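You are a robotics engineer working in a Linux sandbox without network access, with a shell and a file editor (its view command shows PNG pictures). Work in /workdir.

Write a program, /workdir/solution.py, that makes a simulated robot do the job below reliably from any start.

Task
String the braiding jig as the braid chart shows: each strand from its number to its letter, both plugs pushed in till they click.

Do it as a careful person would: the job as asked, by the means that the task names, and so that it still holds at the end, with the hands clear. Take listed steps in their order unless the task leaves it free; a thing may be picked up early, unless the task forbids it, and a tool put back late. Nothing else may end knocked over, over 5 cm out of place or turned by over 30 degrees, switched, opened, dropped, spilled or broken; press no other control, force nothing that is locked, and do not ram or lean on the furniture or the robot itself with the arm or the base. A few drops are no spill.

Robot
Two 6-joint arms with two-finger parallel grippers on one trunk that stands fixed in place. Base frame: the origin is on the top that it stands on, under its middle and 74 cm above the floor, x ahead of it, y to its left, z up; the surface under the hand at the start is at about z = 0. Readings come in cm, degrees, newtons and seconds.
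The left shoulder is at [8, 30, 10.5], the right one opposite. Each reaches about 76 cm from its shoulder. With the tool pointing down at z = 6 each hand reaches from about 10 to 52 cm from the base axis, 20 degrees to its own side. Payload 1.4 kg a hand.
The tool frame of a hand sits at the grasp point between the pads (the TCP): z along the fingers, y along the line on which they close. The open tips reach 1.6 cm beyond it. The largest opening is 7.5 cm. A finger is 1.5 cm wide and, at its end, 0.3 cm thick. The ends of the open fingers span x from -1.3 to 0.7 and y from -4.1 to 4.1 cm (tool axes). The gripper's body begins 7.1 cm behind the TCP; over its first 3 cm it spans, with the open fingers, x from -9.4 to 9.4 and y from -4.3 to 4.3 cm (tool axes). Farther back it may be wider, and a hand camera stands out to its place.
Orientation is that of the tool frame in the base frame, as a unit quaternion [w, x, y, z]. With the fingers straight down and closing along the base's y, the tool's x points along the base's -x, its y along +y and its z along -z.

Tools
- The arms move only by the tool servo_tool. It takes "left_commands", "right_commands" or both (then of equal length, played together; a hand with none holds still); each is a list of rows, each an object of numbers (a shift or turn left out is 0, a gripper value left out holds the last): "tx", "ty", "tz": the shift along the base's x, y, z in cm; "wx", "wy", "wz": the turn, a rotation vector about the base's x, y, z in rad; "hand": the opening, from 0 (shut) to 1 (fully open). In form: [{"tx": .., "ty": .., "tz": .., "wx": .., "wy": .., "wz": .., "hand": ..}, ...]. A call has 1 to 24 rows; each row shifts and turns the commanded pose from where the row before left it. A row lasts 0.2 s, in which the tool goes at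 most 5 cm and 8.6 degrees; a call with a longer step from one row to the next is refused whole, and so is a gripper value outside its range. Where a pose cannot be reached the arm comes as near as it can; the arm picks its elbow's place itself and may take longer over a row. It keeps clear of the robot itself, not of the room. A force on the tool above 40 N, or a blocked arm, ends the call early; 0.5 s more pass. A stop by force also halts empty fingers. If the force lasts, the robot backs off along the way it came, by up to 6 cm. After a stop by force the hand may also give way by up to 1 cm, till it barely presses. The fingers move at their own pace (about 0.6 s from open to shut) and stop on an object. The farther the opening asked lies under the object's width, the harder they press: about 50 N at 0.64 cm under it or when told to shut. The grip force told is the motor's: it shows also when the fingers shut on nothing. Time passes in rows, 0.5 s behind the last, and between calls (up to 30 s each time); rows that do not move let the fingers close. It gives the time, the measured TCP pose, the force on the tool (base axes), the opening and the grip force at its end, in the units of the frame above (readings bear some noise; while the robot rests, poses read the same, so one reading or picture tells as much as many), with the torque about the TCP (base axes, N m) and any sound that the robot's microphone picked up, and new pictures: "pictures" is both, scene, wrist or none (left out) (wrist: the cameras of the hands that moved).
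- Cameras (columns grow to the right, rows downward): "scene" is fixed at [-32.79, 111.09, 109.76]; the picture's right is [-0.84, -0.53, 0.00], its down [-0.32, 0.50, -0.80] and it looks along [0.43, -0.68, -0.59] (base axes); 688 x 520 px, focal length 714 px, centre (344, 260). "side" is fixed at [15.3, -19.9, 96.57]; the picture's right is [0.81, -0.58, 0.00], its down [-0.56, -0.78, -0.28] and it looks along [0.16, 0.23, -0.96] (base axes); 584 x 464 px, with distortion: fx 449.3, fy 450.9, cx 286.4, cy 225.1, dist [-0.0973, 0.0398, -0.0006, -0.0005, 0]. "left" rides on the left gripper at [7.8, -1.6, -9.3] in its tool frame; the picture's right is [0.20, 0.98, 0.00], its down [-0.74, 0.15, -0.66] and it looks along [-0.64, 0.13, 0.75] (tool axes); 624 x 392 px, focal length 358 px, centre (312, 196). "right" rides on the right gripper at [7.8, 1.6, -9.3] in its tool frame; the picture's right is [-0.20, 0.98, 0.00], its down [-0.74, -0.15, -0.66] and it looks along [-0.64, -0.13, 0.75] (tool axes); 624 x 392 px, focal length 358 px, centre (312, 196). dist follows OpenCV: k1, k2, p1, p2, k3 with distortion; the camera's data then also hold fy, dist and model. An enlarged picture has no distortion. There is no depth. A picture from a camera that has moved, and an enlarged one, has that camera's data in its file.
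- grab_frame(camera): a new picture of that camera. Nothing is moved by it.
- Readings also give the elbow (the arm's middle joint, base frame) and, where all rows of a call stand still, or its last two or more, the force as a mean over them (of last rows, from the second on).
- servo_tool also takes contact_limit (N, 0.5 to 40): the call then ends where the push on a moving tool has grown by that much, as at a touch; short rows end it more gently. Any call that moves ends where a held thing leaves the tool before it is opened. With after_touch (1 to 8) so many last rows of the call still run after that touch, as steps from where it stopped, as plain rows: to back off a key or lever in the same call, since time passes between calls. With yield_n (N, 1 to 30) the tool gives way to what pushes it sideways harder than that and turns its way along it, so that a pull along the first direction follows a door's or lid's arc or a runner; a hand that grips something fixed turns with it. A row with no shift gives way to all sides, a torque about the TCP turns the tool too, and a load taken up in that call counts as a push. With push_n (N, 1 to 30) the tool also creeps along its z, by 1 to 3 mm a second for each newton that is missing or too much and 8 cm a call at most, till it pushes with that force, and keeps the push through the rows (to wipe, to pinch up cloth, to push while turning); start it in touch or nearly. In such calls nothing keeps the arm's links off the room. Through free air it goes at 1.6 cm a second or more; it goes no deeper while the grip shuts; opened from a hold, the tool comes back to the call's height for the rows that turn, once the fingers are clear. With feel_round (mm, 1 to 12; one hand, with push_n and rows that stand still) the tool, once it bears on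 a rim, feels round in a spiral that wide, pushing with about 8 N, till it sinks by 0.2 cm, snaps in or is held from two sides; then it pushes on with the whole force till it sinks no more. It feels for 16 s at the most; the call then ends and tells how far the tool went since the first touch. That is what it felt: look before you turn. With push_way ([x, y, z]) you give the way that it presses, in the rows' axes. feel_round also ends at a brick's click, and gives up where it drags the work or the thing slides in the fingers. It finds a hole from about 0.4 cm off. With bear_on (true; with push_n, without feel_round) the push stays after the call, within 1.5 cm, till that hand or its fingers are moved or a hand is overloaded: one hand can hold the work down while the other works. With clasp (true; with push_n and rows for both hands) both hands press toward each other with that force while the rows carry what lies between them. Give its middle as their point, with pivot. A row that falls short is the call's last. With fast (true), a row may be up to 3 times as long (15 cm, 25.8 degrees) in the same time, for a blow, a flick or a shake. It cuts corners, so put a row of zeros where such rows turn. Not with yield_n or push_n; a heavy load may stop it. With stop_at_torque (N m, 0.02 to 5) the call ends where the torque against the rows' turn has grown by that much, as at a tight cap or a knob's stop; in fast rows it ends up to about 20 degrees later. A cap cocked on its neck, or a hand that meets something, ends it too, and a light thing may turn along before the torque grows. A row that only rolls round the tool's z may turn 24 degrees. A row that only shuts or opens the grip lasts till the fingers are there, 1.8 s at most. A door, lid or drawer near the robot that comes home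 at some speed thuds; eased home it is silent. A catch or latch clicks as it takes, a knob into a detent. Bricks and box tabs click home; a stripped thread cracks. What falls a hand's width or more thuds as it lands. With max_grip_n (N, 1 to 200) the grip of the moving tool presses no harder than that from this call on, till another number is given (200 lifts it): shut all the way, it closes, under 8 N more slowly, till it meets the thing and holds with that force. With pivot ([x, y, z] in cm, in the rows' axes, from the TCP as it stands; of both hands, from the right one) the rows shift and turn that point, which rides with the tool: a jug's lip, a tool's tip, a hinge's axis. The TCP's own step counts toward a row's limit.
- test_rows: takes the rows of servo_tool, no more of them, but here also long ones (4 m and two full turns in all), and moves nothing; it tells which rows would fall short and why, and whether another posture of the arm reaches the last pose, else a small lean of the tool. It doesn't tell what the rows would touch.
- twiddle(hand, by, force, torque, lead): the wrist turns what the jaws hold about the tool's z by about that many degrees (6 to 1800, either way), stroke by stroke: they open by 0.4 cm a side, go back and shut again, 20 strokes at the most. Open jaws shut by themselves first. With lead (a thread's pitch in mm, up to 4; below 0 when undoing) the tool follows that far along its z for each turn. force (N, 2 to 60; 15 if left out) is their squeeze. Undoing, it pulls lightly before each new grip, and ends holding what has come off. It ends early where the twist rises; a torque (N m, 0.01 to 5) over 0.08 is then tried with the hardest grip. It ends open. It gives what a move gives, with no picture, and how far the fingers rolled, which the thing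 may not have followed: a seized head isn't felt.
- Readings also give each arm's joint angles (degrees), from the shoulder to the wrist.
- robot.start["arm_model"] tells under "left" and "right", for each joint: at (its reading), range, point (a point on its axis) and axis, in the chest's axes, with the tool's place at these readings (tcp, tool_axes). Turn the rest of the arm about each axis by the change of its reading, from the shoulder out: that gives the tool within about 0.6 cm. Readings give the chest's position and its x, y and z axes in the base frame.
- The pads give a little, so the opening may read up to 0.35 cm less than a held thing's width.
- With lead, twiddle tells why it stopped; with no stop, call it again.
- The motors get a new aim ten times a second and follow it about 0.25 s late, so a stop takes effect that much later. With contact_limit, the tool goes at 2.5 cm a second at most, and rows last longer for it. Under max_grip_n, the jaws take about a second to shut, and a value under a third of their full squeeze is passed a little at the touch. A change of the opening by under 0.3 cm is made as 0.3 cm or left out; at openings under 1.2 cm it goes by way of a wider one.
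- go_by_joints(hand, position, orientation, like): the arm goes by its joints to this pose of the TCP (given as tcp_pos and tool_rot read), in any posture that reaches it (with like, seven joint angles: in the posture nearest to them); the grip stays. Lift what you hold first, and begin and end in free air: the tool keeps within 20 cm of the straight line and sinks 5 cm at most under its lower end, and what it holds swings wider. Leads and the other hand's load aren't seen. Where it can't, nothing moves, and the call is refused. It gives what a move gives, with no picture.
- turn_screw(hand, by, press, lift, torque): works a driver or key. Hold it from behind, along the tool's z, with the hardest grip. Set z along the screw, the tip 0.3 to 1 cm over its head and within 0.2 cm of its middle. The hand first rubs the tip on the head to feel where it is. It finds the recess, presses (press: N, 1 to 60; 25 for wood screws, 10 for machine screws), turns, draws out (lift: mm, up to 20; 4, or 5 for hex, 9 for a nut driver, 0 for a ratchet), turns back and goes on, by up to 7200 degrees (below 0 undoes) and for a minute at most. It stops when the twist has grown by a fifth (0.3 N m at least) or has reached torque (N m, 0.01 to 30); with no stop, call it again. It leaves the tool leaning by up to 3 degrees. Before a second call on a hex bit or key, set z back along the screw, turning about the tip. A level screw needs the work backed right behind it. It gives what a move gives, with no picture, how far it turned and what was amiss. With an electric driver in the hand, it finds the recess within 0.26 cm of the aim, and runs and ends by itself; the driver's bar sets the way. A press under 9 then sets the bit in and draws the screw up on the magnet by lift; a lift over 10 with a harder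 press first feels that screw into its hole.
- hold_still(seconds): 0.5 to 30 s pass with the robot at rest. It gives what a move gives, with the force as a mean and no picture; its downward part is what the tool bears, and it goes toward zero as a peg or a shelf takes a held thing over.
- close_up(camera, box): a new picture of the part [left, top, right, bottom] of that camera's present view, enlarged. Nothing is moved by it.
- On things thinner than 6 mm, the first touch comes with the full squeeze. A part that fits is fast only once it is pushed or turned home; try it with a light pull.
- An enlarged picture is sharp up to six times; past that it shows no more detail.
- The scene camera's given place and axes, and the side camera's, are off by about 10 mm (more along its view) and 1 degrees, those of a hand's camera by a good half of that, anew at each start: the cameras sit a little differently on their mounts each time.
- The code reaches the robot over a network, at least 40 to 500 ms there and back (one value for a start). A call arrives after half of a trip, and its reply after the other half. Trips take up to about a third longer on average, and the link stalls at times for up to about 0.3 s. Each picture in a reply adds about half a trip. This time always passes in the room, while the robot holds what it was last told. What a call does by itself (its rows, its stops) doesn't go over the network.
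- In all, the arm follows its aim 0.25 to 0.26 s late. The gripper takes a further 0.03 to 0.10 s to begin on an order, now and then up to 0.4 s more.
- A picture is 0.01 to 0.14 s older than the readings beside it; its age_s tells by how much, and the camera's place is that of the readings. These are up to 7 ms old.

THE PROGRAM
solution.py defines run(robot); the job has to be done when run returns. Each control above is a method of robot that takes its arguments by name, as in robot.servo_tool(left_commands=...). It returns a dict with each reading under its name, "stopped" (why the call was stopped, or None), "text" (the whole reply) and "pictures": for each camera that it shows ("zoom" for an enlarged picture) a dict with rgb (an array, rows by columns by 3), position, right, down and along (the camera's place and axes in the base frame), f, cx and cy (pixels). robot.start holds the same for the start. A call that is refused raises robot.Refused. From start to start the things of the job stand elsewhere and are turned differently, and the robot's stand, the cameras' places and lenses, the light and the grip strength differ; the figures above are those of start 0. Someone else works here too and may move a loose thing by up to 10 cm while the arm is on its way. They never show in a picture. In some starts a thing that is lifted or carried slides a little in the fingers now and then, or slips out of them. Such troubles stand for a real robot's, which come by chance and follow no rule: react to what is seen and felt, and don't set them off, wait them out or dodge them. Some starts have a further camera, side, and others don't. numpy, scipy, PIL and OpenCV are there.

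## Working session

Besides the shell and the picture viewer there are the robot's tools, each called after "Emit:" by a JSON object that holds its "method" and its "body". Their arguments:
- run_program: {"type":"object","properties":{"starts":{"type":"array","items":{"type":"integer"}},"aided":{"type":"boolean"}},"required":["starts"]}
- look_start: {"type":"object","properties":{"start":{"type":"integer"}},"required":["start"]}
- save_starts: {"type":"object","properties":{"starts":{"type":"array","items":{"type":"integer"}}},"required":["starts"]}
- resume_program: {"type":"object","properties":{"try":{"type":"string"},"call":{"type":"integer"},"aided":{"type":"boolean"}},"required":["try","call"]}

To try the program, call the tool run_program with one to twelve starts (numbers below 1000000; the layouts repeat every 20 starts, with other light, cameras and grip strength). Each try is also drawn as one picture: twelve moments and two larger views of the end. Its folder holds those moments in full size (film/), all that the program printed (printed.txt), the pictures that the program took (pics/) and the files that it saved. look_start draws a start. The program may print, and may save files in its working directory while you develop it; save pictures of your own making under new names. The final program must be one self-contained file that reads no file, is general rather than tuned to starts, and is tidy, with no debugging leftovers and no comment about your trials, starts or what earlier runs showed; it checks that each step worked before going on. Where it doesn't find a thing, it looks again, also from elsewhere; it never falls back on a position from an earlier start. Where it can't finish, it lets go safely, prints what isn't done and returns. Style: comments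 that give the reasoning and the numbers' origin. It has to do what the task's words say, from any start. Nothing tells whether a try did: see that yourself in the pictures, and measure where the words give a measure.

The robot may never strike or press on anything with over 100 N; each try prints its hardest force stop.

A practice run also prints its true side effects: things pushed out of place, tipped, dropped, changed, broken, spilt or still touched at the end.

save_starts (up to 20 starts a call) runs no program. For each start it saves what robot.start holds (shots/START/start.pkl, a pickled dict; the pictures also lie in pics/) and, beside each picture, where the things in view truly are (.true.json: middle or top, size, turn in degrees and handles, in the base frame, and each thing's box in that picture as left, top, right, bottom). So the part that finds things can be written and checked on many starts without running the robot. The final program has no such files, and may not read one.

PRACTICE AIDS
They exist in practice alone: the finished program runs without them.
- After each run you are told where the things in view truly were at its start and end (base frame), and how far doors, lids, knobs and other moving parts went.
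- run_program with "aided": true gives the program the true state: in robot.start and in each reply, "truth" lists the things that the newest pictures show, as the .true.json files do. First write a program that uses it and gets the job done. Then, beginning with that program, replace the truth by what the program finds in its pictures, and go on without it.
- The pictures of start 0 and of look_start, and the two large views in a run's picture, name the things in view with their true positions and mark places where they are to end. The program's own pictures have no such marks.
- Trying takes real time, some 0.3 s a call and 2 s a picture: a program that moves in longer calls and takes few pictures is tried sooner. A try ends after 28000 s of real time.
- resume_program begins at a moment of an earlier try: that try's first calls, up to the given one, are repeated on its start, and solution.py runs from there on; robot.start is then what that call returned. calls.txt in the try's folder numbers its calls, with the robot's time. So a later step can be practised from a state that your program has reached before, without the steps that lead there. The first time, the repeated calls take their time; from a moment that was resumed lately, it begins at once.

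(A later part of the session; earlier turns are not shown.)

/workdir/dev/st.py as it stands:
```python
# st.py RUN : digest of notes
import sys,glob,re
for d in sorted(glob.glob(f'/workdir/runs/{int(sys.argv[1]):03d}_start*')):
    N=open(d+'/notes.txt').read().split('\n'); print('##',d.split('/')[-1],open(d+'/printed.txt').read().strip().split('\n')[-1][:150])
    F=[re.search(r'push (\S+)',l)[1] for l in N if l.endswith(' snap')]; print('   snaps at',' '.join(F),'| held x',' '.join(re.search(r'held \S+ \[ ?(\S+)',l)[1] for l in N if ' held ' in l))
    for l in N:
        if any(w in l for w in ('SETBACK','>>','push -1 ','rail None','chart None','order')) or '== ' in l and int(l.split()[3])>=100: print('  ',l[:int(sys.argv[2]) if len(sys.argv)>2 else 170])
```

Emit:
{"method": "run_program", "body": {"starts": [0,3,8,10,12], "aided": true}}

```text
start 0: the program ran to its end; ended at 1020 s after 548 calls; force stops 0; side effects: none; picture: runs/016_start0/film.png
truly, at the start (base frame, cm): orange strand middle [46.5, 21.1, 0.4]; orange cord plug middle [34.6, 17.0, 0.7], turned -73.0 degrees; orange cord plug middle [58.7, 24.2, 0.7], turned -73.0 degrees; green strand middle [42.6, -19.8, 0.6]; green cord plug middle [31.0, -15.1, 0.6], turned 66.0 degrees; green cord plug middle [53.7, -25.8, 0.6], turned 63.0 degrees; blue strand middle [44.3, 27.8, 0.4]; blue cord plug middle [32.5, 23.4, 0.7], turned -72.0 degrees; blue cord plug middle [56.4, 31.2, 0.7], turned -72.0 degrees; yellow strand middle [26.6, -15.1, 0.4]; yellow cord plug middle [15.7, -8.9, 0.6], turned -117.0 degrees; yellow cord plug middle [38.2, -20.0, 0.6], turned -115.0 degrees; round bead middle [37.5, 43.5, 0.9], turned -73.0 degrees; hex bead middle [30.5,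 43.5, 0.8], turned -5.0 degrees; brass stopper middle [37.5, 50.5, 0.8], turned 90.0 degrees; hex bead middle [44.5, 50.5, 0.8], turned -39.0 degrees
truly, at the end (base frame, cm): orange strand middle [41.0, -0.3, 2.4]; orange cord plug middle [43.5, 10.3, 3.3], turned -180.0 degrees; orange cord plug middle [35.5, -9.4, 3.2], turned -180.0 degrees; green strand middle [42.7, -19.6, 0.6]; green cord plug middle [31.1, -14.8, 0.7], turned 66.0 degrees; green cord plug middle [53.7, -25.8, 0.7], turned 63.0 degrees; blue strand middle [32.9, -1.5, 2.1]; blue cord plug middle [35.5, 10.4, 3.3], turned -180.0 degrees; blue cord plug middle [26.3, -12.0, 0.8], turned 146.0 degrees; yellow strand middle [37.0, 1.2, 2.4]; yellow cord plug middle [39.5, -9.3, 3.3], turned 0.0 degrees; yellow cord plug middle [31.5, 10.3, 3.2], turned 0.0 degrees; hex bead middle [30.5, 43.5, 0.8], turned -5.0 degrees; round bead middle [37.5, 43.5, 0.9], turned -73.0 degrees; round bead middle [30.5, 50.5, 0.9], turned 29.0 degrees; brass stopper middle [37.5, 50.5, 0.8], turned 90.0 degrees
Setback: the orange plug is not where it was seen.
Setback: the orange plug is not where it was seen.
Setback: the fingers did not close on the green plug alone.
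Setback: the fingers did not close on the green plug alone.
Setback: the fingers did not close on the green plug alone.
Setback: the fingers did not close on the green plug alone.
Setback: the fingers did not close on the green plug alone.
Setback: the fingers did not close on the green plug alone.
Setback: the fingers did not close on the yellow plug alone.
Setback: the fingers did not close on the blue plug alone.
Setback: the fingers did not close on the blue plug alone.
Setback: the fingers did not close on the blue plug alone.
Setback: the fingers did not close on the blue plug alone.
Setback: the fingers did not close on the blue plug alone.
Setback: the fingers did not close on the green plug alone.
Setback: the fingers did not close on the green plug alone.
Setback: the fingers did not close on the green plug alone.
Setback: the fingers did not close on the green plug alone.
Setback: the fingers did not close on the green plug alone.
Setback: the fingers did not close on the green plug alone.
Setback: the fingers did not close on the blue plug alone.
Setback: the fingers did not close on the blue plug alone.
Setback: the fingers did not close on the blue plug alone.
Setback: the fingers did not close on the blue plug alone.
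Setback: the fingers did not close on the blue plug alone.
Setback: the fingers did not close on the blue plug alone.
seated 5 {'orange': 4, 'green': 12, 'yellow': 3, 'blue': 12}

start 3: the program ran to its end; ended at 600 s after 275 calls; force stops 1, the hardest at 41 N; side effects: strand orange b is still touched; strand blue is still touched; picture: runs/016_start3/film.png
truly, at the start (base frame, cm): orange strand middle [30.7, 28.1, 1.2]; orange cord plug middle [18.7, 31.5, 0.7], turned -110.0 degrees; orange cord plug middle [43.2, 26.2, 0.7], turned -94.0 degrees; green strand middle [30.0, -20.1, 0.4]; green cord plug middle [17.5, -18.4, 0.7], turned -95.0 degrees; green cord plug middle [42.6, -20.7, 0.7], turned -95.0 degrees; blue strand middle [39.2, 25.6, 0.4]; blue cord plug middle [27.1, 29.1, 0.6], turned -108.0 degrees; blue cord plug middle [51.0, 21.0, 0.6], turned -110.0 degrees; yellow strand middle [42.4, -18.2, 0.4]; yellow cord plug middle [30.4, -14.4, 0.7], turned -105.0 degrees; yellow cord plug middle [54.7, -20.9, 0.7], turned -105.0 degrees; round bead middle [37.5, 48.5, 0.9], turned -73.0 degrees; hex bead middle [30.5, 48.5, 0.8], turned -5.0 degrees; brass stopper middle [37.5, 55.5, 0.8], turned 90.0 degrees; hex bead middle [44.5, 55.5, 0.8], turned -39.0 degrees
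truly, at the end (base frame, cm): orange strand middle [40.5, 4.8, 2.9]; orange cord plug middle [43.5, 15.4, 3.3], turned -179.0 degrees; orange cord plug middle [35.4, -4.3, 3.3], turned -175.0 degrees; green strand middle [43.6, 6.1, 2.3]; green cord plug middle [43.5, -4.3, 3.3], turned -1.0 degrees; green cord plug middle [39.5, 15.4, 3.3], turned 1.0 degrees; blue strand middle [35.3, 4.9, 2.3]; blue cord plug middle [35.5, 15.4, 3.3], turned -180.0 degrees; blue cord plug middle [31.5, -4.4, 3.3], turned -180.0 degrees; yellow strand middle [36.9, 6.2, 2.4]; yellow cord plug middle [39.5, -4.3, 3.3], turned 0.0 degrees; yellow cord plug middle [31.5, 15.4, 3.3], turned 1.0 degrees; hex bead middle [30.5, 48.5, 0.8], turned -5.0 degrees; round bead middle [37.5, 48.5, 0.9], turned -73.0 degrees; round bead middle [30.5, 55.5, 0.9], turned 29.0 degrees; brass stopper middle [37.5, 55.5, 0.8], turned 90.0 degrees
Setback: the blue plug is not where it was seen.
Setback: the blue plug is not where it was seen.
Setback: the left hand did not get there: stopped in row 9 (left hand): the force on the tool passed its limit at 41 N (the readings are from after the stop); the commanded pose is now the measured one.
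Setback: the orange plug is not where it was seen.
Setback: the orange plug is not where it was seen.
Setback: the right hand did not get there: out of reach.
Setback: the right hand did not get there: out of reach.
Setback: the right hand did not get there: out of reach.
Setback: the right hand did not get there: out of reach.
Setback: the right hand did not get there: out of reach.
Setback: the right hand did not get there: out of reach.
Setback: the right hand did not get there: out of reach.
Setback: the right hand did not get there: out of reach.
Setback: the right hand did not get there: out of reach.
n()
    ~~~~~~~~~~~~~~^^
  File "solution.py", line 1096, in run
    self.park(arm)
    ~~~~~~~~~^^^^^
  File "solution.py", line 668, in park
    self.rise(arm)
    ~~~~~~~~~^^^^^
  File "solution.py", line 659, in rise
    self.line(arm, p, arm.leaning(p, arm.R), step=1.2, **options)
    ~~~~~~~~~^^^^^^^^^^^^^^^^^^^^^^^^^^^^^^^^^^^^^^^^^^^^^^^^^^^^
  File "solution.py", line 650, in line
    self.follow({arm: arm.line(p, R)}, **options)
    ~~~~~~~~~~~^^^^^^^^^^^^^^^^^^^^^^^^^^^^^^^^^^
  File "solution.py", line 647, in follow
    raise Setback(f"the {arm.name} hand did not get there: {reply['stopped'] or 'out of reach'}")
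<run_path>.Setback: the right hand did not get there: out of reach

start 8: the program ran to its end; ended at 600 s after 309 calls; force stops 0; side effects: none; picture: runs/016_start8/film.png
truly, at the start (base frame, cm): orange strand middle [27.9, 13.3, 0.4]; orange cord plug middle [15.5, 15.2, 0.7], turned -101.0 degrees; orange cord plug middle [40.2, 10.4, 0.7], turned -101.0 degrees; green strand middle [28.0, -26.4, 0.4]; green cord plug middle [15.6, -24.6, 0.7], turned -94.0 degrees; green cord plug middle [40.6, -27.2, 0.7], turned -95.0 degrees; blue strand middle [34.0, 23.5, 0.4]; blue cord plug middle [21.5, 24.0, 0.7], turned -95.0 degrees; blue cord plug middle [46.5, 21.9, 0.7], turned -95.0 degrees; yellow strand middle [26.9, -27.1, 0.5]; yellow cord plug middle [14.5, -29.6, 0.6], turned -77.0 degrees; yellow cord plug middle [38.9, -23.4, 0.6], turned -75.0 degrees; round bead middle [37.5, 38.5, 0.9], turned -73.0 degrees; hex bead middle [30.5, 38.5, 0.8], turned -5.0 degrees; brass stopper middle [37.5, 45.5, 0.8], turned 90.0 degrees; hex bead middle [44.5, 45.5, 0.8], turned -39.0 degrees
truly, at the end (base frame, cm): orange strand middle [40.9, -5.2, 2.4]; orange cord plug middle [43.5, 5.3, 3.3], turned -179.0 degrees; orange cord plug middle [35.5, -14.4, 3.3], turned -180.0 degrees; green strand middle [41.5, -4.0, 2.6]; green cord plug middle [43.6, -14.4, 3.3], turned -2.0 degrees; green cord plug middle [39.5, 5.4, 3.3], turned -2.0 degrees; blue strand middle [35.5, -5.1, 2.5]; blue cord plug middle [35.5, 5.3, 3.3], turned 180.0 degrees; blue cord plug middle [31.5, -14.4, 3.3], turned 180.0 degrees; yellow strand middle [28.0, -27.4, 0.6]; yellow cord plug middle [15.4, -27.8, 0.7], turned 89.0 degrees; yellow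 cord plug middle [40.7, -28.0, 0.7], turned 90.0 degrees; hex bead middle [30.5, 38.5, 0.8], turned -5.0 degrees; round bead middle [37.5, 38.5, 0.9], turned -73.0 degrees; round bead middle [30.5, 45.5, 0.9], turned 29.0 degrees; brass stopper middle [37.5, 45.5, 0.8], turned 90.0 degrees
Setback: the green plug did not click.
Setback: the green plug is not where it was seen.
Setback: the yellow plug is out of reach.
Setback: the yellow plug is out of reach.
Setback: the yellow plug is out of reach.
Setback: the yellow plug is out of reach.
Setback: the yellow plug is out of reach.
Setback: the yellow plug is out of reach.
Setback: the yellow plug is out of reach.
Setback: the yellow plug is out of reach.
Setback: the yellow plug is out of reach.
Setback: the yellow plug is out of reach.
Setback: the yellow plug is out of reach.
Setback: the yellow plug is out of reach.
seated 6 {'orange': 2, 'green': 4, 'yellow': 12, 'blue': 2}

start 10: the program ran to its end; ended at 539 s after 328 calls; force stops 0; side effects: none; picture: runs/016_start10/film.png
truly, at the start (base frame, cm): orange strand middle [26.5, 9.1, 0.4]; orange cord plug middle [15.2, 3.8, 0.7], turned -66.0 degrees; orange cord plug middle [38.6, 12.5, 0.7], turned -75.0 degrees; green strand middle [49.0, -30.2, 0.4]; green cord plug middle [36.5, -29.2, 0.7], turned -92.0 degrees; green cord plug middle [61.6, -30.1, 0.7], turned -92.0 degrees; blue strand middle [27.6, 17.3, 0.4]; blue cord plug middle [15.1, 15.6, 0.7], turned -85.0 degrees; blue cord plug middle [40.1, 17.8, 0.7], turned -85.0 degrees; yellow strand middle [26.6, -17.2, 0.4]; yellow cord plug middle [15.5, -11.4, 0.6], turned -116.0 degrees; yellow cord plug middle [38.3, -21.6, 0.6], turned -112.0 degrees;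 round bead middle [37.5, 38.5, 0.9], turned -73.0 degrees; brass stopper middle [37.5, 45.5, 0.8], turned 90.0 degrees; hex bead middle [44.5, 45.5, 0.8], turned -39.0 degrees; braid chart middle [64.5, -5.6, 13.3], turned -89.0 degrees
truly, at the end (base frame, cm): orange strand middle [40.9, -5.2, 2.3]; orange cord plug middle [43.5, 5.3, 3.3], turned -180.0 degrees; orange cord plug middle [35.5, -14.3, 3.2], turned -180.0 degrees; green strand middle [43.7, -4.0, 2.7]; green cord plug middle [43.5, -14.3, 3.3], turned -1.0 degrees; green cord plug middle [39.5, 5.3, 3.2], turned 0.0 degrees; blue strand middle [33.0, -6.6, 2.1]; blue cord plug middle [35.5, 5.4, 3.3], turned -180.0 degrees; blue cord plug middle [26.8, -17.3, 0.8], turned 149.0 degrees; yellow strand middle [36.9, -3.8, 2.5]; yellow cord plug middle [39.5, -14.3, 3.3], turned 1.0 degrees; yellow cord plug middle [31.5, 5.4, 3.3], turned 0.0 degrees; braid chart middle [64.5, -5.6, 13.3], turned -89.0 degrees
Setback: the fingers did not close on the blue plug alone.
Setback: the fingers did not close on the blue plug alone.
Setback: the fingers did not close on the blue plug alone.
Setback: the fingers did not close on the blue plug alone.
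Setback: the fingers did not close on the blue plug alone.
Setback: the fingers did not close on the blue plug alone.
Setback: the fingers did not close on the blue plug alone.
Setback: the fingers did not close on the blue plug alone.
Setback: the fingers did not close on the blue plug alone.
Setback: the fingers did not close on the blue plug alone.
Setback: the fingers did not close on the blue plug alone.
seated 7 {'orange': 2, 'green': 2, 'yellow': 2, 'blue': 12}

start 12: the program ran to its end; ended at 614 s after 377 calls; force stops 7, the hardest at 43 N; side effects: none; picture: runs/016_start12/film.png
truly, at the start (base frame, cm): orange strand middle [28.2, 18.1, 0.4]; orange cord plug middle [15.7, 19.7, 0.7], turned -102.0 degrees; orange cord plug middle [40.8, 16.4, 0.7], turned -93.0 degrees; green strand middle [25.8, -27.1, 0.4]; green cord plug middle [14.2, -22.3, 0.7], turned -109.0 degrees; green cord plug middle [37.9, -30.7, 0.7], turned -109.0 degrees; blue strand middle [18.0, 15.8, 0.4]; blue cord plug middle [5.5, 14.8, 0.6], turned -87.0 degrees; blue cord plug middle [30.6, 15.2, 0.6], turned -92.0 degrees; yellow strand middle [19.6, -16.9, 0.4]; yellow cord plug middle [7.0, -16.2, 0.7], turned -91.0 degrees; yellow cord plug middle [32.2, -16.5, 0.7], turned -91.0 degrees; hex bead middle [34.5, 50.5, 0.8], turned -39.0 degrees; hex bead middle [20.5, 43.5, 0.8], turned -5.0 degrees; brass stopper middle [27.5, 50.5, 0.8], turned 90.0 degrees; round bead middle [20.5, 50.5, 0.9], turned 29.0 degrees
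truly, at the end (base frame, cm): orange strand middle [30.8, -0.3, 2.3]; orange cord plug middle [33.5, 10.3, 3.3], turned -179.0 degrees; orange cord plug middle [25.5, -9.4, 3.3], turned -180.0 degrees; green strand middle [29.3, -0.1, 2.6]; green cord plug middle [33.5, -9.4, 3.3], turned -1.0 degrees; green cord plug middle [29.4, 10.3, 3.3], turned -5.0 degrees; blue strand middle [24.5, -1.3, 2.1]; blue cord plug middle [25.5, 10.4, 3.3], turned -180.0 degrees; blue cord plug middle [17.2, -10.3, 1.7], turned 129.0 degrees; yellow strand middle [19.6, -16.9, 0.4]; yellow cord plug middle [7.0, -16.3, 0.7], turned -90.0 degrees; yellow cord plug middle [32.2, -16.5, 0.7], turned -91.0 degrees; hex bead middle [20.5, 43.5, 0.8], turned -5.0 degrees; brass stopper middle [27.5, 50.5, 0.8], turned 90.0 degrees; round bead middle [20.5, 50.5, 0.9], turned 29.0 degrees; hex bead middle [34.5, 50.5, 0.8], turned -39.0 degrees
Setback: the orange plug is not where it was seen.
Setback: the right hand did not get there: out of reach.
Setback: the right hand did not get there: out of reach.
Setback: the right hand did not get there: out of reach.
Setback: the right hand did not get there: out of reach.
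Setback: the green plug is not where it was seen.
Setback: the yellow plug is out of reach.
Setback: the right hand did not get there: out of reach.
Setback: the right hand did not get there: out of reach.
Setback: the right hand did not get there: out of reach.
Setback: the right hand did not get there: out of reach.
Setback: the right hand did not get there: out of reach.
Setback: the right hand did not get there: stopped in row 4 (right hand): the force on the tool passed its limit at 43 N (the readings are from after the stop); the commanded pose is now the measured one.
Setback: the right hand did not get there: stopped in row 6 (right hand): the force on the tool passed its limit at 40 N (the readings are from after the stop); the commanded pose is now the measured one.
Setback: the right hand did not get there: stopped in row 5 (right hand): the force on the tool passed its limit at 43 N (the readings are from after the stop); the commanded pose is now the measured one.
Setback: the right hand did not get there: stopped in row 4 (right hand): the force on the tool passed its limit at 43 N (the readings are from after the stop); the commanded pose is now the measured one.
Setback: the right hand did not get there: stopped in row 4 (right hand): the force on the tool passed its limit at 43 N (the readings are from after the stop); the commanded pose is now the measured one.
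Setback: the right hand did not get there: stopped in row 13 (right hand): the arm was blocked (arm near the robot's body); the commanded pose is now the measured one.
Setback: the yellow plug is out of reach.
Setback: the yellow plug is out of reach.
Setback: the yellow plug is out of reach.
Setback: the yellow plug is out of reach.
Setback: the yellow plug is out of reach.
Setback: the fingers did not close on the blue plug alone.
Setback: the fingers did not close on the blue plug alone.
Setback: the fingers did not close on the blue plug alone.
Setback: the fingers did not close on the blue plug alone.
Setback: the fingers did not close on the blue plug alone.
Setback: the fingers did not close on the blue plug alone.
seated 5 {'orange': 3, 'green': 7, 'yellow': 12, 'blue': 12}
```

```bash
cd /workdir/dev; python st.py 16; grep -h test ../runs/016*/notes.txt | cut -d']' -f2- | sort | uniq -c | head
```

```text
## 016_start0 seated 5 {'orange': 4, 'green': 12, 'yellow': 3, 'blue': 12}
   snaps at 19 19 16 16 19 | held x 1.77 1.43 1.65 1.41 1.66
   [11] order ['orange', 'green', 'yellow', 'blue']
   [41] == orange 141 left True 0 0 [43.34  6.89  2.26] [5.52 6.45 2.26] 66
   [43] SETBACK the orange plug is not where it was seen
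   [45] == orange 140 left True 0 0 [42.68  5.55  2.87] [4.85 5.11 2.87] 77
   [47] SETBACK the orange plug is not where it was seen
   [80] SETBACK the fingers did not close on the green plug alone
   [102] SETBACK the fingers did not close on the green plug alone
   [124] SETBACK the fingers did not close on the green plug alone
   [146] SETBACK the fingers did not close on the green plug alone
   [168] SETBACK the fingers did not close on the green plug alone
   [190] SETBACK the fingers did not close on the green plug alone
   [221] == yellow 176 left True 0 0 [26.06 11.4   0.1 ] [-11.92  10.95   0.1 ] 141
   [229] SETBACK the fingers did not close on the yellow plug alone
   [285] == blue 175 right True 0 0 [ 26.81 -12.94   0.62] [-11.11 -13.43   0.62] -120
   [293] SETBACK the fingers did not close on the blue plug alone
   [297] == blue 175 right True 0 0 [ 26.8 -12.9   0.6] [-11.12 -13.39   0.6 ] -119
   [305] SETBACK the fingers did not close on the blue plug alone
   [309] == blue 175 right True 0 0 [ 26.86 -12.92   0.63] [-11.06 -13.42   0.63] -120
   [317] SETBACK the fingers did not close on the blue plug alone
   [321] == blue 175 right True 0 0 [ 26.76 -12.87   0.64] [-11.16 -13.36   0.64] -120
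   [329] SETBACK the fingers did not close on the blue plug alone
   [333] == blue 175 right True 0 0 [ 26.87 -12.91   0.63] [-11.05 -13.4    0.63] -119
   [341] SETBACK the fingers did not close on the blue plug alone
   [363] SETBACK the fingers did not close on the green plug alone
   [385] SETBACK the fingers did not close on the green plug alone
   [407] SETBACK the fingers did not close on the green plug alone
   [429] SETBACK the fingers did not close on the green plug alone
   [451] SETBACK the fingers did not close on the green plug alone
   [473] SETBACK the fingers did not close on the green plug alone
   [477] == blue 175 right True 0 0 [ 26.8  -12.87   0.64] [-11.12 -13.37   0.64] -120
   [485] SETBACK the fingers did not close on the blue plug alone
   [489] == blue 175 right True 0 0 [ 26.85 -12.89   0.62] [-11.07 -13.38   0.62] -120
   [497] SETBACK the fingers did not close on the blue plug alone
   [501] == blue 175 right True 0 0 [ 26.83 -12.88   0.64] [-11.09 -13.37   0.64] -120
   [509] SETBACK the fingers did not close on the blue plug alone
   [513] == blue 175 right True 0 0 [ 26.83 -12.91   0.61] [-11.09 -13.4    0.61] -120
   [521] SETBACK the fingers did not close on the blue plug alone
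   [525] == blue 175 right True 0 0 [ 26.77 -12.86   0.62] [-11.15 -13.35   0.62] -120
   [533] SETBACK the fingers did not close on the blue plug alone
   [537] == blue 175 right True 0 0 [ 26.87 -12.87   0.61] [-11.05 -13.36   0.61] -120
   [545] SETBACK the fingers did not close on the blue plug alone
## 016_start10 seated 7 {'orange': 2, 'green': 2, 'yellow': 2, 'blue': 12}
   snaps at 16 16 19 16 19 16 16 | held x 1.55 1.47 1.35 1.48 1.68 1.31 1.58
   [11] order ['orange', 'green', 'yellow', 'blue']
   [146] == yellow 177 left True 0 0 [26.53  7.7   0.12] [-11.6   12.08   0.12] 136
   [197] == blue 173 right True 0 0 [ 26.31 -19.15   0.67] [-11.78 -14.73   0.67] -121
   [205] SETBACK the fingers did not close on the blue plug alone
   [209] == blue 173 right True 0 0 [ 26.38 -19.2    0.72] [-11.72 -14.78   0.72] -119
   [217] SETBACK the fingers did not close on the blue plug alone
   [221] == blue 173 right True 0 0 [ 26.34 -19.24   0.67] [-11.76 -14.82   0.67] -119
   [229] SETBACK the fingers did not close on the blue plug alone
   [233] == blue 173 right True 0 0 [ 26.24 -19.14   0.58] [-11.86 -14.72   0.58] -122
   [241] SETBACK the fingers did not close on the blue plug alone
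   [245] == blue 173 right True 0 0 [ 26.34 -19.16   0.65] [-11.75 -14.74   0.65] -120
   [253] SETBACK the fingers did not close on the blue plug alone
   [257] == blue 173 right True 0 0 [ 26.45 -19.22   0.83] [-11.64 -14.8    0.83] -119
   [265] SETBACK the fingers did not close on the blue plug alone
   [269] == blue 173 right True 0 0 [ 26.52 -19.21   0.82] [-11.58 -14.79   0.82] -117
   [277] SETBACK the fingers did not close on the blue plug alone
   [281] == blue 173 right True 0 0 [ 26.27 -19.05   0.68] [-11.82 -14.63   0.68] -122
   [289] SETBACK the fingers did not close on the blue plug alone
   [293] == blue 173 right True 0 0 [ 26.35 -19.14   0.66] [-11.75 -14.72   0.66] -119
   [301] SETBACK the fingers did not close on the blue plug alone
   [305] == blue 173 right True 0 0 [ 26.41 -19.16   0.65] [-11.69 -14.74   0.65] -120
   [313] SETBACK the fingers did not close on the blue plug alone
   [317] == blue 173 right True 0 0 [ 26.42 -19.16   0.68] [-11.68 -14.74   0.68] -119
   [325] SETBACK the fingers did not close on the blue plug alone
## 016_start12 seated 5 {'orange': 3, 'green': 7, 'yellow': 12, 'blue': 12}
   snaps at 16 19 16 19 19 | held x 1.45 1.3 -0.4 -0.53 -0.48 -0.56 1.61 1.48 1.59
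   [12] order ['orange', 'green', 'yellow', 'blue']
   [41] == orange 138 left True 0 0 [34.81  1.62  2.92] [6.9  2.67 2.92] 71
   [43] SETBACK the orange plug is not where it was seen
   [90]    >> ['right hand out of reach, approached as far as the arm can: row 5 (row 5: joint 4 at its end (1 is at the shoulder); short by 0.5 cm and 2.0 degrees)']
   [91]    >> ['right hand out of reach, approached as far as the arm can: row 3 (row 3: joint 4 at its end (1 is at the shoulder); short by 0.7 cm and 0.0 degrees)']
   [91]   push -1 [-0.01  0.07  0.01] [-1.1   0.73  0.09] None None
   [92]    >> ['right hand out of reach, approached as far as the arm can: row 2 (row 2: joint 4 at its end (1 is at the shoulder); short by 0.6 cm and 0.0 degrees)']
   [93]    >> ['right hand out of reach, approached as far as the arm can: row 2 (row 2: joint 4 at its end (1 is at the shoulder); short by 0.5 cm and 0.0 degrees)']
   [95]    >> ['right hand out of reach, approached as far as the arm can: row 2 (row 2: joint 4 at its end (1 is at the shoulder); short by 0.3 cm and 1.0 degrees)']
   [97]    >> ['right hand out of reach, approached as far as the arm can: row 2 (row 2: joint 4 at its end (1 is at the shoulder); short by 0.7 cm and 2.0 degrees)']
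   [98]    >> ['right hand out of reach, approached as far as the arm can: row 3 (row 3: joint 4 at its end (1 is at the shoulder); short by 0.7 cm and 0.0 degrees)']
   [98]   push -1 [-0.06  0.04 -0.05] [-0.59  0.31  0.  ] None None
   [99]    >> ['right hand out of reach, approached as far as the arm can: row 2 (row 2: joint 4 at its end (1 is at the shoulder); short by 0.6 cm and 1.0 degrees)']
   [100]    >> ['right hand out of reach, approached as far as the arm can: row 2 (row 2: joint 4 at its end (1 is at the shoulder); short by 0.7 cm and 1.0 degrees)']
   [102]    >> ['right hand out of reach, approached as far as the arm can: row 2 (row 2: joint 4 at its end (1 is at the shoulder); short by 0.4 cm and 0.0 degrees)']
   [103]    >> ['right hand out of reach, approached as far as the arm can: row 3 (row 3: joint 4 at its end (1 is at the shoulder); short by 0.4 cm and 1.0 degrees)']
   [104]    >> ['right hand out of reach, approached as far as the arm can: row 3 (row 3: joint 4 at its end (1 is at the shoulder); short by 0.7 cm and 2.0 degrees)']
   [105]    >> ['right hand out of reach, approached as far as the arm can: row 3 (row 3: joint 4 at its end (1 is at the shoulder); short by 0.7 cm and 0.0 degrees)']
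   [105]   push -1 [-0.05  0.05 -0.02] [0. 0. 0.] None None
   [106]    >> ['right hand out of reach, approached as far as the arm can: row 2 (row 2: joint 4 at its end (1 is at the shoulder); short by 0.7 cm and 1.0 degrees)']
   [107]    >> ['right hand out of reach, approached as far as the arm can: row 2 (row 2: joint 4 at its end (1 is at the shoulder); short by 0.8 cm and 1.0 degrees)']
   [109]    >> ['right hand out of reach, approached as far as the arm can: row 3 (row 3: joint 4 at its end (1 is at the shoulder); short by 0.5 cm and 1.0 degrees)']
   [110]    >> ['right hand out of reach, approached as far as the arm can: row 3 (row 3: joint 4 at its end (1 is at the shoulder); short by 0.5 cm and 0.0 degrees)']
   [111]    >> ['right hand out of reach, approached as far as the arm can: row 3 (row 3: joint 4 at its end (1 is at the shoulder); short by 0.7 cm and 2.0 degrees)']
   [112]    >> ['right hand out of reach, approached as far as the arm can: row 3 (row 3: joint 4 at its end (1 is at the shoulder); short by 0.7 cm and 0.0 degrees)']
   [112]   push -1 [-0.03  0.07  0.02] [0.   0.04 0.08] None None
   [113]    >> ['right hand out of reach, approached as far as the arm can: row 2 (row 2: joint 4 at its end (1 is at the shoulder); short by 0.7 cm and 0.0 degrees)']
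   [113] SETBACK the right hand did not get there: out of reach
   [114]    >> ['right hand out of reach, approached as far as the arm can: row 2 (row 2: joint 4 at its end (1 is at the shoulder); short by 1.3 cm and 2.0 degrees)']
   [116]    >> ['right hand out of reach, approached as far as the arm can: row 2 (row 2: joint 4 at its end (1 is at the shoulder); short by 1.4 cm and 2.0 degrees)']
   [117]    >> ['right hand out of reach, approached as far as the arm can: row 2 (row 2: joint 4 at its end (1 is at the shoulder); short by 1.2 cm and 2.0 degrees)']
   [117] SETBACK the right hand did not get there: out of reach
   [118]    >> ['right hand out of reach, approached as far as the arm can: row 2 (row 2: joint 4 at its end (1 is at the shoulder); short by 1.3 cm and 2.0 degrees)']
   [119]    >> ['right hand out of reach, approached as far as the arm can: row 2 (row 2: joint 4 at its end (1 is at the shoulder); short by 1.3 cm and 2.0 degrees)']
   [119] SETBACK the right hand did not get there: out of reach
   [120]    >> ['right hand out of reach, approached as far as the arm can: row 2 (row 2: joint 4 at its end (1 is at the shoulder); short by 1.3 cm and 2.0 degrees)']
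   [121]    >> ['right hand out of reach, approached as far as the arm can: row 2 (row 2: joint 4 at its end (1 is at the shoulder); short by 1.9 cm and 3.0 degrees)']
   [122]    >> ['right hand out of reach, approached as far as the arm can: row 2 (row 2: joint 4 at its end (1 is at the shoulder); short by 1.2 cm and 2.0 degrees)']
   [122] SETBACK the right hand did not get there: out of reach
   [152] == green 137 left True 0 0 [33.1   7.03  1.33] [5.24 7.42 1.33] 50
   [154] SETBACK the green plug is not where it was seen
   [161] SETBACK the yellow plug is out of reach
   [165]    >> ["right hand out of reach, approached as far as the arm can: row 11 (row 11: the arm would meet the robot's body; short by 1.2 cm and 1.0 degrees)"]
   [165] SETBACK the right hand did not get there: out of reach
   [166]    >> ["right hand out of reach, approached as far as the arm can: row 1 (row 1: the arm would meet the robot's body; short by 0.5 cm and 1.0 degrees)"]
   [166] SETBACK the right hand did not get there: out of reach
   [167]    >> ["right hand out of reach, approached as far as the arm can: row 1 (row 1: the arm would meet the robot's body; short by 0.5 cm and 1.0 degrees)"]
   [167] SETBACK the right hand did not get there: out of reach
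   [168]    >> ["right hand out of reach, approached as far as the arm can: row 1 (row 1: the arm would meet the robot's body; short by 0.5 cm and 1.0 degrees)"]
   [168] SETBACK the right hand did not get there: out of reach
   [169]    >> ["right hand out of reach, approached as far as the arm can: row 1 (row 1: the arm would meet the robot's body; short by 0.5 cm and 1.0 degrees)"]
   [169] SETBACK the right hand did not get there: out of reach
   [206]    >> ['stops so far: 1, the hardest at 43 N']
   [206] SETBACK the right hand did not get there: stopped in row 4 (right hand): the force on the tool passed its limit at 43 N (the readings are from after the stop); the 
   [207]    >> ['stops so far: 1, the hardest at 43 N']
   [208]    >> ['stops so far: 1, the hardest at 43 N']
   [209]    >> ['stops so far: 1, the hardest at 43 N']
   [210]    >> ['stops so far: 1, the hardest at 43 N']
   [212]    >> ['stops so far: 2, the hardest at 43 N']
   [212] SETBACK the right hand did not get there: stopped in row 6 (right hand): the force on the tool passed its limit at 40 N (the readings are from after the stop); the 
   [213]    >> ['stops so far: 2, the hardest at 43 N']
   [214]    >> ['stops so far: 2, the hardest at 43 N']
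   [215]    >> ['stops so far: 2, the hardest at 43 N']
   [216]    >> ['stops so far: 2, the hardest at 43 N']
   [218]    >> ['stops so far: 2, the hardest at 43 N']
   [220]    >> ['stops so far: 3, the hardest at 43 N']
   [220] SETBACK the right hand did not get there: stopped in row 5 (right hand): the force on the tool passed its limit at 43 N (the readings are from after the stop); the 
   [221]    >> ['stops so far: 3, the hardest at 43 N']
   [222]    >> ['stops so far: 3, the hardest at 43 N']
   [223]    >> ['stops so far: 3, the hardest at 43 N']
   [224]    >> ['stops so far: 3, the hardest at 43 N']
   [226]    >> ['stops so far: 3, the hardest at 43 N']
   [228]    >> ['stops so far: 4, the hardest at 43 N']
   [228] SETBACK the right hand did not get there: stopped in row 4 (right hand): the force on the tool passed its limit at 43 N (the readings are from after the stop); the 
   [229]    >> ['stops so far: 4, the hardest at 43 N']
   [230]    >> ['stops so far: 4, the hardest at 43 N']
   [231]    >> ['stops so far: 4, the hardest at 43 N']
   [232]    >> ['stops so far: 4, the hardest at 43 N']
   [234]    >> ['stops so far: 4, the hardest at 43 N']
   [236]    >> ['stops so far: 5, the hardest at 43 N']
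   [236] SETBACK the right hand did not get there: stopped in row 4 (right hand): the force on the tool passed its limit at 43 N (the readings are from after the stop); the 
   [237]    >> ['stops so far: 5, the hardest at 43 N']
   [238]    >> ['stops so far: 5, the hardest at 43 N']
   [239]    >> ['stops so far: 5, the hardest at 43 N']
   [241]    >> ['stops so far: 5, the hardest at 43 N']
   [243]    >> ['stops so far: 5, the hardest at 43 N']
   [245]    >> ['stops so far: 5, the hardest at 43 N']
   [246]    >> ['stops so far: 5, the hardest at 43 N']
   [247]    >> ['stops so far: 5, the hardest at 43 N']
   [248]    >> ['stops so far: 5, the hardest at 43 N']
   [249]    >> ['stops so far: 5, the hardest at 43 N']
   [250]    >> ['stops so far: 5, the hardest at 43 N']
   [251]    >> ['stops so far: 5, the hardest at 43 N']
   [253]    >> ['stops so far: 5, the hardest at 43 N']
   [254]    >> ['stops so far: 5, the hardest at 43 N']
   [255]    >> ['stops so far: 5, the hardest at 43 N']
< truncated lines 169-268 >
...6 16 16 19 19 16 | held x 1.45 1.71 1.49 1.46 2.25 1.49 1.57 1.44
   [12] order ['green', 'yellow', 'blue', 'orange']
   [40] == green 178 left True 0 0 [26.31 10.45  0.11] [-11.32   5.05   0.11] 158
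   [92] == yellow 176 left True 0 0 [26.16 14.44  0.  ] [-11.29   9.21   0.  ] 142
   [116] SETBACK the blue plug is not where it was seen
   [121] SETBACK the blue plug is not where it was seen
   [131]    >> ['stops so far: 1, the hardest at 41 N']
   [131] SETBACK the left hand did not get there: stopped in row 9 (left hand): the force on the tool passed its limit at 41 N (the readings are from after the stop); the co
   [132]    >> ['stops so far: 1, the hardest at 41 N']
   [133]    >> ['stops so far: 1, the hardest at 41 N']
   [134]    >> ['stops so far: 1, the hardest at 41 N']
   [135]    >> ['stops so far: 1, the hardest at 41 N']
   [136]    >> ['stops so far: 1, the hardest at 41 N']
   [137]    >> ['stops so far: 1, the hardest at 41 N']
   [138]    >> ['stops so far: 1, the hardest at 41 N']
   [139]    >> ['stops so far: 1, the hardest at 41 N']
   [140]    >> ['stops so far: 1, the hardest at 41 N']
   [141]    >> ['stops so far: 1, the hardest at 41 N']
   [142]    >> ['stops so far: 1, the hardest at 41 N']
   [143]    >> ['stops so far: 1, the hardest at 41 N']
   [144]    >> ['stops so far: 1, the hardest at 41 N']
   [145]    >> ['stops so far: 1, the hardest at 41 N']
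   [146]    >> ['stops so far: 1, the hardest at 41 N']
   [147]    >> ['stops so far: 1, the hardest at 41 N']
   [148]    >> ['stops so far: 1, the hardest at 41 N']
   [150]    >> ['stops so far: 1, the hardest at 41 N']
   [152]    >> ['stops so far: 1, the hardest at 41 N']
   [154]    >> ['stops so far: 1, the hardest at 41 N']
   [155]    >> ['stops so far: 1, the hardest at 41 N']
   [156]    >> ['stops so far: 1, the hardest at 41 N']
   [157]    >> ['stops so far: 1, the hardest at 41 N']
   [158]    >> ['stops so far: 1, the hardest at 41 N']
   [159]    >> ['stops so far: 1, the hardest at 41 N']
   [160]    >> ['stops so far: 1, the hardest at 41 N']
   [161]    >> ['stops so far: 1, the hardest at 41 N']
   [162]    >> ['stops so far: 1, the hardest at 41 N']
   [163]    >> ['stops so far: 1, the hardest at 41 N']
   [164]    >> ['stops so far: 1, the hardest at 41 N']
   [166]    >> ['stops so far: 1, the hardest at 41 N']
   [167]    >> ['stops so far: 1, the hardest at 41 N']
   [168]    >> ['stops so far: 1, the hardest at 41 N']
   [169]    >> ['stops so far: 1, the hardest at 41 N']
   [170]    >> ['stops so far: 1, the hardest at 41 N']
   [171]    >> ['stops so far: 1, the hardest at 41 N']
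   [172]    >> ['stops so far: 1, the hardest at 41 N']
   [173]    >> ['stops so far: 1, the hardest at 41 N']
   [174]    >> ['stops so far: 1, the hardest at 41 N']
   [175]    >> ['stops so far: 1, the hardest at 41 N']
   [176]    >> ['stops so far: 1, the hardest at 41 N']
   [177]    >> ['stops so far: 1, the hardest at 41 N']
   [178]    >> ['stops so far: 1, the hardest at 41 N']
   [180]    >> ['stops so far: 1, the hardest at 41 N']
   [182]    >> ['stops so far: 1, the hardest at 41 N']
   [184]    >> ['stops so far: 1, the hardest at 41 N']
   [185]    >> ['stops so far: 1, the hardest at 41 N']
   [186]    >> ['stops so far: 1, the hardest at 41 N']
   [187]    >> ['stops so far: 1, the hardest at 41 N']
   [188]    >> ['stops so far: 1, the hardest at 41 N']
   [189]    >> ['stops so far: 1, the hardest at 41 N']
   [190]    >> ['stops so far: 1, the hardest at 41 N']
   [192]    >> ['stops so far: 1, the hardest at 41 N']
   [193]    >> ['stops so far: 1, the hardest at 41 N']
   [194]    >> ['stops so far: 1, the hardest at 41 N']
   [195]    >> ['stops so far: 1, the hardest at 41 N']
   [196]    >> ['stops so far: 1, the hardest at 41 N']
   [197]    >> ['stops so far: 1, the hardest at 41 N']
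   [198]    >> ['stops so far: 1, the hardest at 41 N']
   [199]    >> ['stops so far: 1, the hardest at 41 N']
   [200]    >> ['stops so far: 1, the hardest at 41 N']
   [201]    >> ['stops so far: 1, the hardest at 41 N']
   [202]    >> ['stops so far: 1, the hardest at 41 N']
   [203]    >> ['stops so far: 1, the hardest at 41 N']
   [203] SETBACK the orange plug is not where it was seen
   [204]    >> ['stops so far: 1, the hardest at 41 N']
   [205]    >> ['stops so far: 1, the hardest at 41 N']
   [207]    >> ['stops so far: 1, the hardest at 41 N']
   [209]    >> ['stops so far: 1, the hardest at 41 N']
   [211]    >> ['stops so far: 1, the hardest at 41 N']
   [212]    >> ['stops so far: 1, the hardest at 41 N']
   [213]    >> ['stops so far: 1, the hardest at 41 N']
   [214]    >> ['stops so far: 1, the hardest at 41 N']
   [215]    >> ['stops so far: 1, the hardest at 41 N']
   [216]    >> ['stops so far: 1, the hardest at 41 N']
   [217]    >> ['stops so far: 1, the hardest at 41 N']
   [218]    >> ['stops so far: 1, the hardest at 41 N']
   [219]    >> ['stops so far: 1, the hardest at 41 N']
   [220]    >> ['stops so far: 1, the hardest at 41 N']
   [222]    >> ['stops so far: 1, the hardest at 41 N']
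   [222] rail None
   [223]    >> ['stops so far: 1, the hardest at 41 N']
   [224]    >> ['stops so far: 1, the hardest at 41 N']
   [225]    >> ['stops so far: 1, the hardest at 41 N']
   [226]    >> ['stops so far: 1, the hardest at 41 N']
   [227]    >> ['stops so far: 1, the hardest at 41 N']
   [228]    >> ['stops so far: 1, the hardest at 41 N']
   [229]    >> ['stops so far: 1, the hardest at 41 N']
   [230]    >> ['stops so far: 1, the hardest at 41 N']
   [231]    >> ['stops so far: 1, the hardest at 41 N']
   [232]    >> ['stops so far: 1, the hardest at 41 N']
   [232] == orange 140 left True 0 0 [44.31  8.07  2.86] [6.76 3.06 2.86] 77
   [233]    >> ['stops so far: 1, the hardest at 41 N']
   [234]    >> ['stops so far: 1, the hardest at 41 N']
   [234] SETBACK the orange plug is not where it was seen
   [234] == orange 185 right True 0 0 [25.84  2.77  0.29] [-11.7   -2.24   0.29] -173
   [235]    >> ['stops so far: 1, the hardest at 41 N']
   [236]    >> ['stops so far: 1, the hardest at 41 N']
   [238]    >> ['stops so far: 1, the hardest at 41 N']
   [240]    >> ['stops so far: 1, the hardest at 41 N']
   [242]    >> ['stops so far: 1, the hardest at 41 N']
   [243]    >> ['stops so far: 1, the hardest at 41 N']
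   [244]    >> ['stops so far: 1, the hardest at 41 N']
   [245]    >> ['stops so far: 1, the hardest at 41 N']
   [246]    >> ['stops so far: 1, the hardest at 41 N']
   [247]    >> ['stops so far: 1, the hardest at 41 N']
   [248]    >> ['stops so far: 1, the hardest at 41 N']
   [250]    >> ['stops so far: 1, the hardest at 41 N']
   [251]    >> ['stops so far: 1, the hardest at 41 N']
   [252]    >> ['stops so far: 1, the hardest at 41 N']
   [253]    >> ['stops so far: 1, the hardest at 41 N']
   [254]    >> ['right hand out of reach, approached as far as the arm can: row 5 (row 5: joint 4 at its end (1 is at the shoulder); short by 0.4 cm and 1.0 degrees)', 'stop
   [255]    >> ['right hand out of reach, approached as far as the arm can: row 2 (row 2: joint 4 at its end (1 is at the shoulder); short by 0.6 cm and 0.0 degrees)', 'stop
   [255]   push -1 [-0.04  0.01 -0.04] [-0.02  0.02  0.16] None None
   [256]    >> ['right hand out of reach, approached as far as the arm can: row 3 (row 3: joint 4 at its end (1 is at the shoulder); short by 0.8 cm and 0.0 degrees)', 'stop
   [256] SETBACK the right hand did not get there: out of reach
   [257]    >> ['right hand out of reach, approached as far as the arm can: row 2 (row 2: joint 4 at its end (1 is at the shoulder); short by 1.1 cm and 0.0 degrees)', 'stop
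   [258]    >> ['stops so far: 1, the hardest at 41 N']
   [259]    >> ['right hand out of reach, approached as far as the arm can: row 2 (row 2: joint 4 at its end (1 is at the shoulder); short by 1.3 cm and 0.0 degrees)', 'stop
   [260]    >> ['right hand out of reach, approached as far as the arm can: row 2 (row 2: joint 4 at its end (1 is at the shoulder); short by 1.1 cm and 0.0 degrees)', 'stop
   [260] SETBACK the right hand did not get there: out of reach
   [261]    >> ['right hand out of reach, approached as far as the arm can: row 2 (row 2: joint 4 at its end (1 is at the shoulder); short by 1.2 cm and 0.0 degrees)', 'stop
   [262]    >> ['right hand out of reach, approached as far as the arm can: row 2 (row 2: joint 4 at its end (1 is at the shoulder); short by 1.1 cm and 0.0 degrees)', 'stop
   [262] SETBACK the right hand did not get there: out of reach
   [263]    >> ['right hand out of reach, approached as far as the arm can: row 2 (row 2: joint 4 at its end (1 is at the shoulder); short by 1.2 cm and 0.0 degrees)', 'stop
   [264]    >> ['right hand out of reach, approached as far as the arm can: row 2 (row 2: joint 4 at its end (1 is at the shoulder); short by 1.1 cm and 0.0 degrees)', 'stop
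   [264] SETBACK the right hand did not get there: out of reach
   [265]    >> ['right hand out of reach, approached as far as the arm can: row 2 (row 2: joint 4 at its end (1 is at the shoulder); short by 1.2 cm and 0.0 degrees)', 'stop
   [266]    >> ['right hand out of reach, approached as far as the arm can: row 2 (row 2: joint 4 at its end (1 is at the shoulder); short by 1.1 cm and 0.0 degrees)', 'stop
   [266] SETBACK the right hand did not get there: out of reach
   [267]    >> ['right hand out of reach, approached as far as the arm can: row 2 (row 2: joint 4 at its end (1 is at the shoulder); short by 1.1 cm and 0.0 degrees)', 'stop
   [268]    >> ['right hand out of reach, approached as far as the arm can: row 2 (row 2: joint 4 at its end (1 is at the shoulder); short by 1.3 cm and 1.0 degrees)', 'stop
   [268] SETBACK the right hand did not get there: out of reach
   [269]    >> ['right hand out of reach, approached as far as the arm can: row 2 (row 2: joint 4 at its end (1 is at the shoulder); short by 1.1 cm and 0.0 degrees)', 'stop
   [270]    >> ['right hand out of reach, approached as far as the arm can: row 2 (row 2: joint 4 at its end (1 is at the shoulder); short by 1.1 cm and 0.0 degrees)', 'stop
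   [270] SETBACK the right hand did not get there: out of reach
   [271]    >> ['right hand out of reach, approached as far as the arm can: row 2 (row 2: joint 4 at its end (1 is at the shoulder); short by 1.1 cm and 0.0 degrees)', 'stop
   [272]    >> ['right hand out of reach, approached as far as the arm can: row 2 (row 2: joint 4 at its end (1 is at the shoulder); short by 1.1 cm and 0.0 degrees)', 'stop
   [272] SETBACK the right hand did not get there: out of reach
   [273]    >> ['right hand out of reach, approached as far as the arm can: row 2 (row 2: joint 4 at its end (1 is at the shoulder); short by 1.2 cm and 0.0 degrees)', 'stop
   [274]    >> ['right hand out of reach, approached as far as the arm can: row 2 (row 2: joint 4 at its end (1 is at the shoulder); short by 1.1 cm and 1.0 degrees)', 'stop
   [274] SETBACK the right hand did not get there: out of reach
   [275]    >> ['right hand out of reach, approached as far as the arm can: row 2 (row 2: joint 4 at its end (1 is at the shoulder); short by 1.1 cm and 0.0 degrees)', 'stop
   [276]    >> ['right hand out of reach, approached as far as the arm can: row 2 (row 2: joint 4 at its end (1 is at the shoulder); short by 1.2 cm and 0.0 degrees)', 'stop
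## 016_start8 seated 6 {'orange': 2, 'green': 4, 'yellow': 12, 'blue': 2}
   snaps at 16 16 16 19 16 19 | held x 1.47 1.46 0.02 -0.02 -0.02 0.12 1.52 1.47 1.29 1.44
   [11] order ['orange', 'green', 'yellow', 'blue']
   [40] == orange 176 right True 0 0 [ 25.98 -12.69   0.33] [-11.63  -7.63   0.33] -161
   [89]   push -1 [ 0.02  1.96 -0.08] [ 0.22 -0.39  0.49] [-1.37, -2.07, -0.23] None
   [102]   push -1 [ 0.11  1.83 -0.15] [ 0.05 -0.28 -0.  ] [-1.74, -2.11, -0.23] None
   [107] rail None
   [115]   push -1 [ 0.25  2.32 -0.14] [ 0.5  -0.65 -0.18] [-0.77, -0.92, -0.35] None
   [120] rail None
   [128]   push -1 [ 0.23  1.97 -0.01] [ 0.11 -0.32  0.12] [-1.56, -2.05, -0.2] None
   [130] SETBACK the green plug did not click
   [139] SETBACK the green plug is not where it was seen
   [139] == green 176 right True 0 0 [ 25.88 -13.16   0.3 ] [-11.99  -8.82   0.3 ] -153
   [193]    >> ["right hand out of reach, approached as far as the arm can: row 6 (row 6: the arm would meet the robot's body; short by 0.9 cm and 2.0 degrees)"]
   [194] SETBACK the yellow plug is out of reach
   [199] SETBACK the yellow plug is out of reach
   [204] SETBACK the yellow plug is out of reach
   [210] SETBACK the yellow plug is out of reach
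   [215] SETBACK the yellow plug is out of reach
   [221] SETBACK the yellow plug is out of reach
   [280] SETBACK the yellow plug is out of reach
   [286] SETBACK the yellow plug is out of reach
   [291] SETBACK the yellow plug is out of reach
   [297] SETBACK the yellow plug is out of reach
   [303] SETBACK the yellow plug is out of reach
   [308] SETBACK the yellow plug is out of reach
     80  test every row is in reach
      1  test left hand would fall short: row 1 (row 1: the arm would meet the robot's body; short by 2.5 cm and 0.0 degrees; no clear posture reaches the last pose from here; it does with the tool turned by [15.0,
      1  test left hand would fall short: row 1 (row 1: the arm would meet the robot's body; short by 2.8 cm and 4.0 degrees; no clear posture reaches the last pose from here; it does with the tool turned by [14.0,
      1  test right hand would fall short: row 1 (row 1: the arm would meet the robot's body; short by 1.6 cm and 4.0 degrees; no clear posture reaches the last pose from here; it does with the tool turned by [-13.
      1  test right hand would fall short: row 1 (row 1: the arm would meet the robot's body; short by 2.0 cm and 6.0 degrees; no clear posture reaches the last pose from here; it does with the tool turned by [-13.
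      1  test right hand would fall short: row 1 (row 1: the arm would meet the robot's body; short by 2.1 cm and 7.0 degrees; no clear posture reaches the last pose from here; it does with the tool turned by [-13.
      1  test right hand would fall short: row 1 (row 1: the arm would meet the robot's body; short by 2.3 cm and 7.0 degrees; no clear posture reaches the last pose from here; it does with the tool turned by [-13.
      1  test right hand would fall short: row 1 (row 1: the arm would meet the robot's body; short by 2.4 cm and 7.0 degrees; no clear posture reaches the last pose from here; it does with the tool turned by [-13.
      2  test right hand would fall short: row 1 (row 1: the arm would meet the robot's body; short by 2.5 cm and 7.0 degrees; no clear posture reaches the last pose from here; it does with the tool turned by [-13.
      2  test right hand would fall short: row 1 (row 1: the arm would meet the robot's body; short by 2.6 cm and 8.0 degrees; no clear posture reaches the last pose from here; it does with the tool turned by [-13.
```

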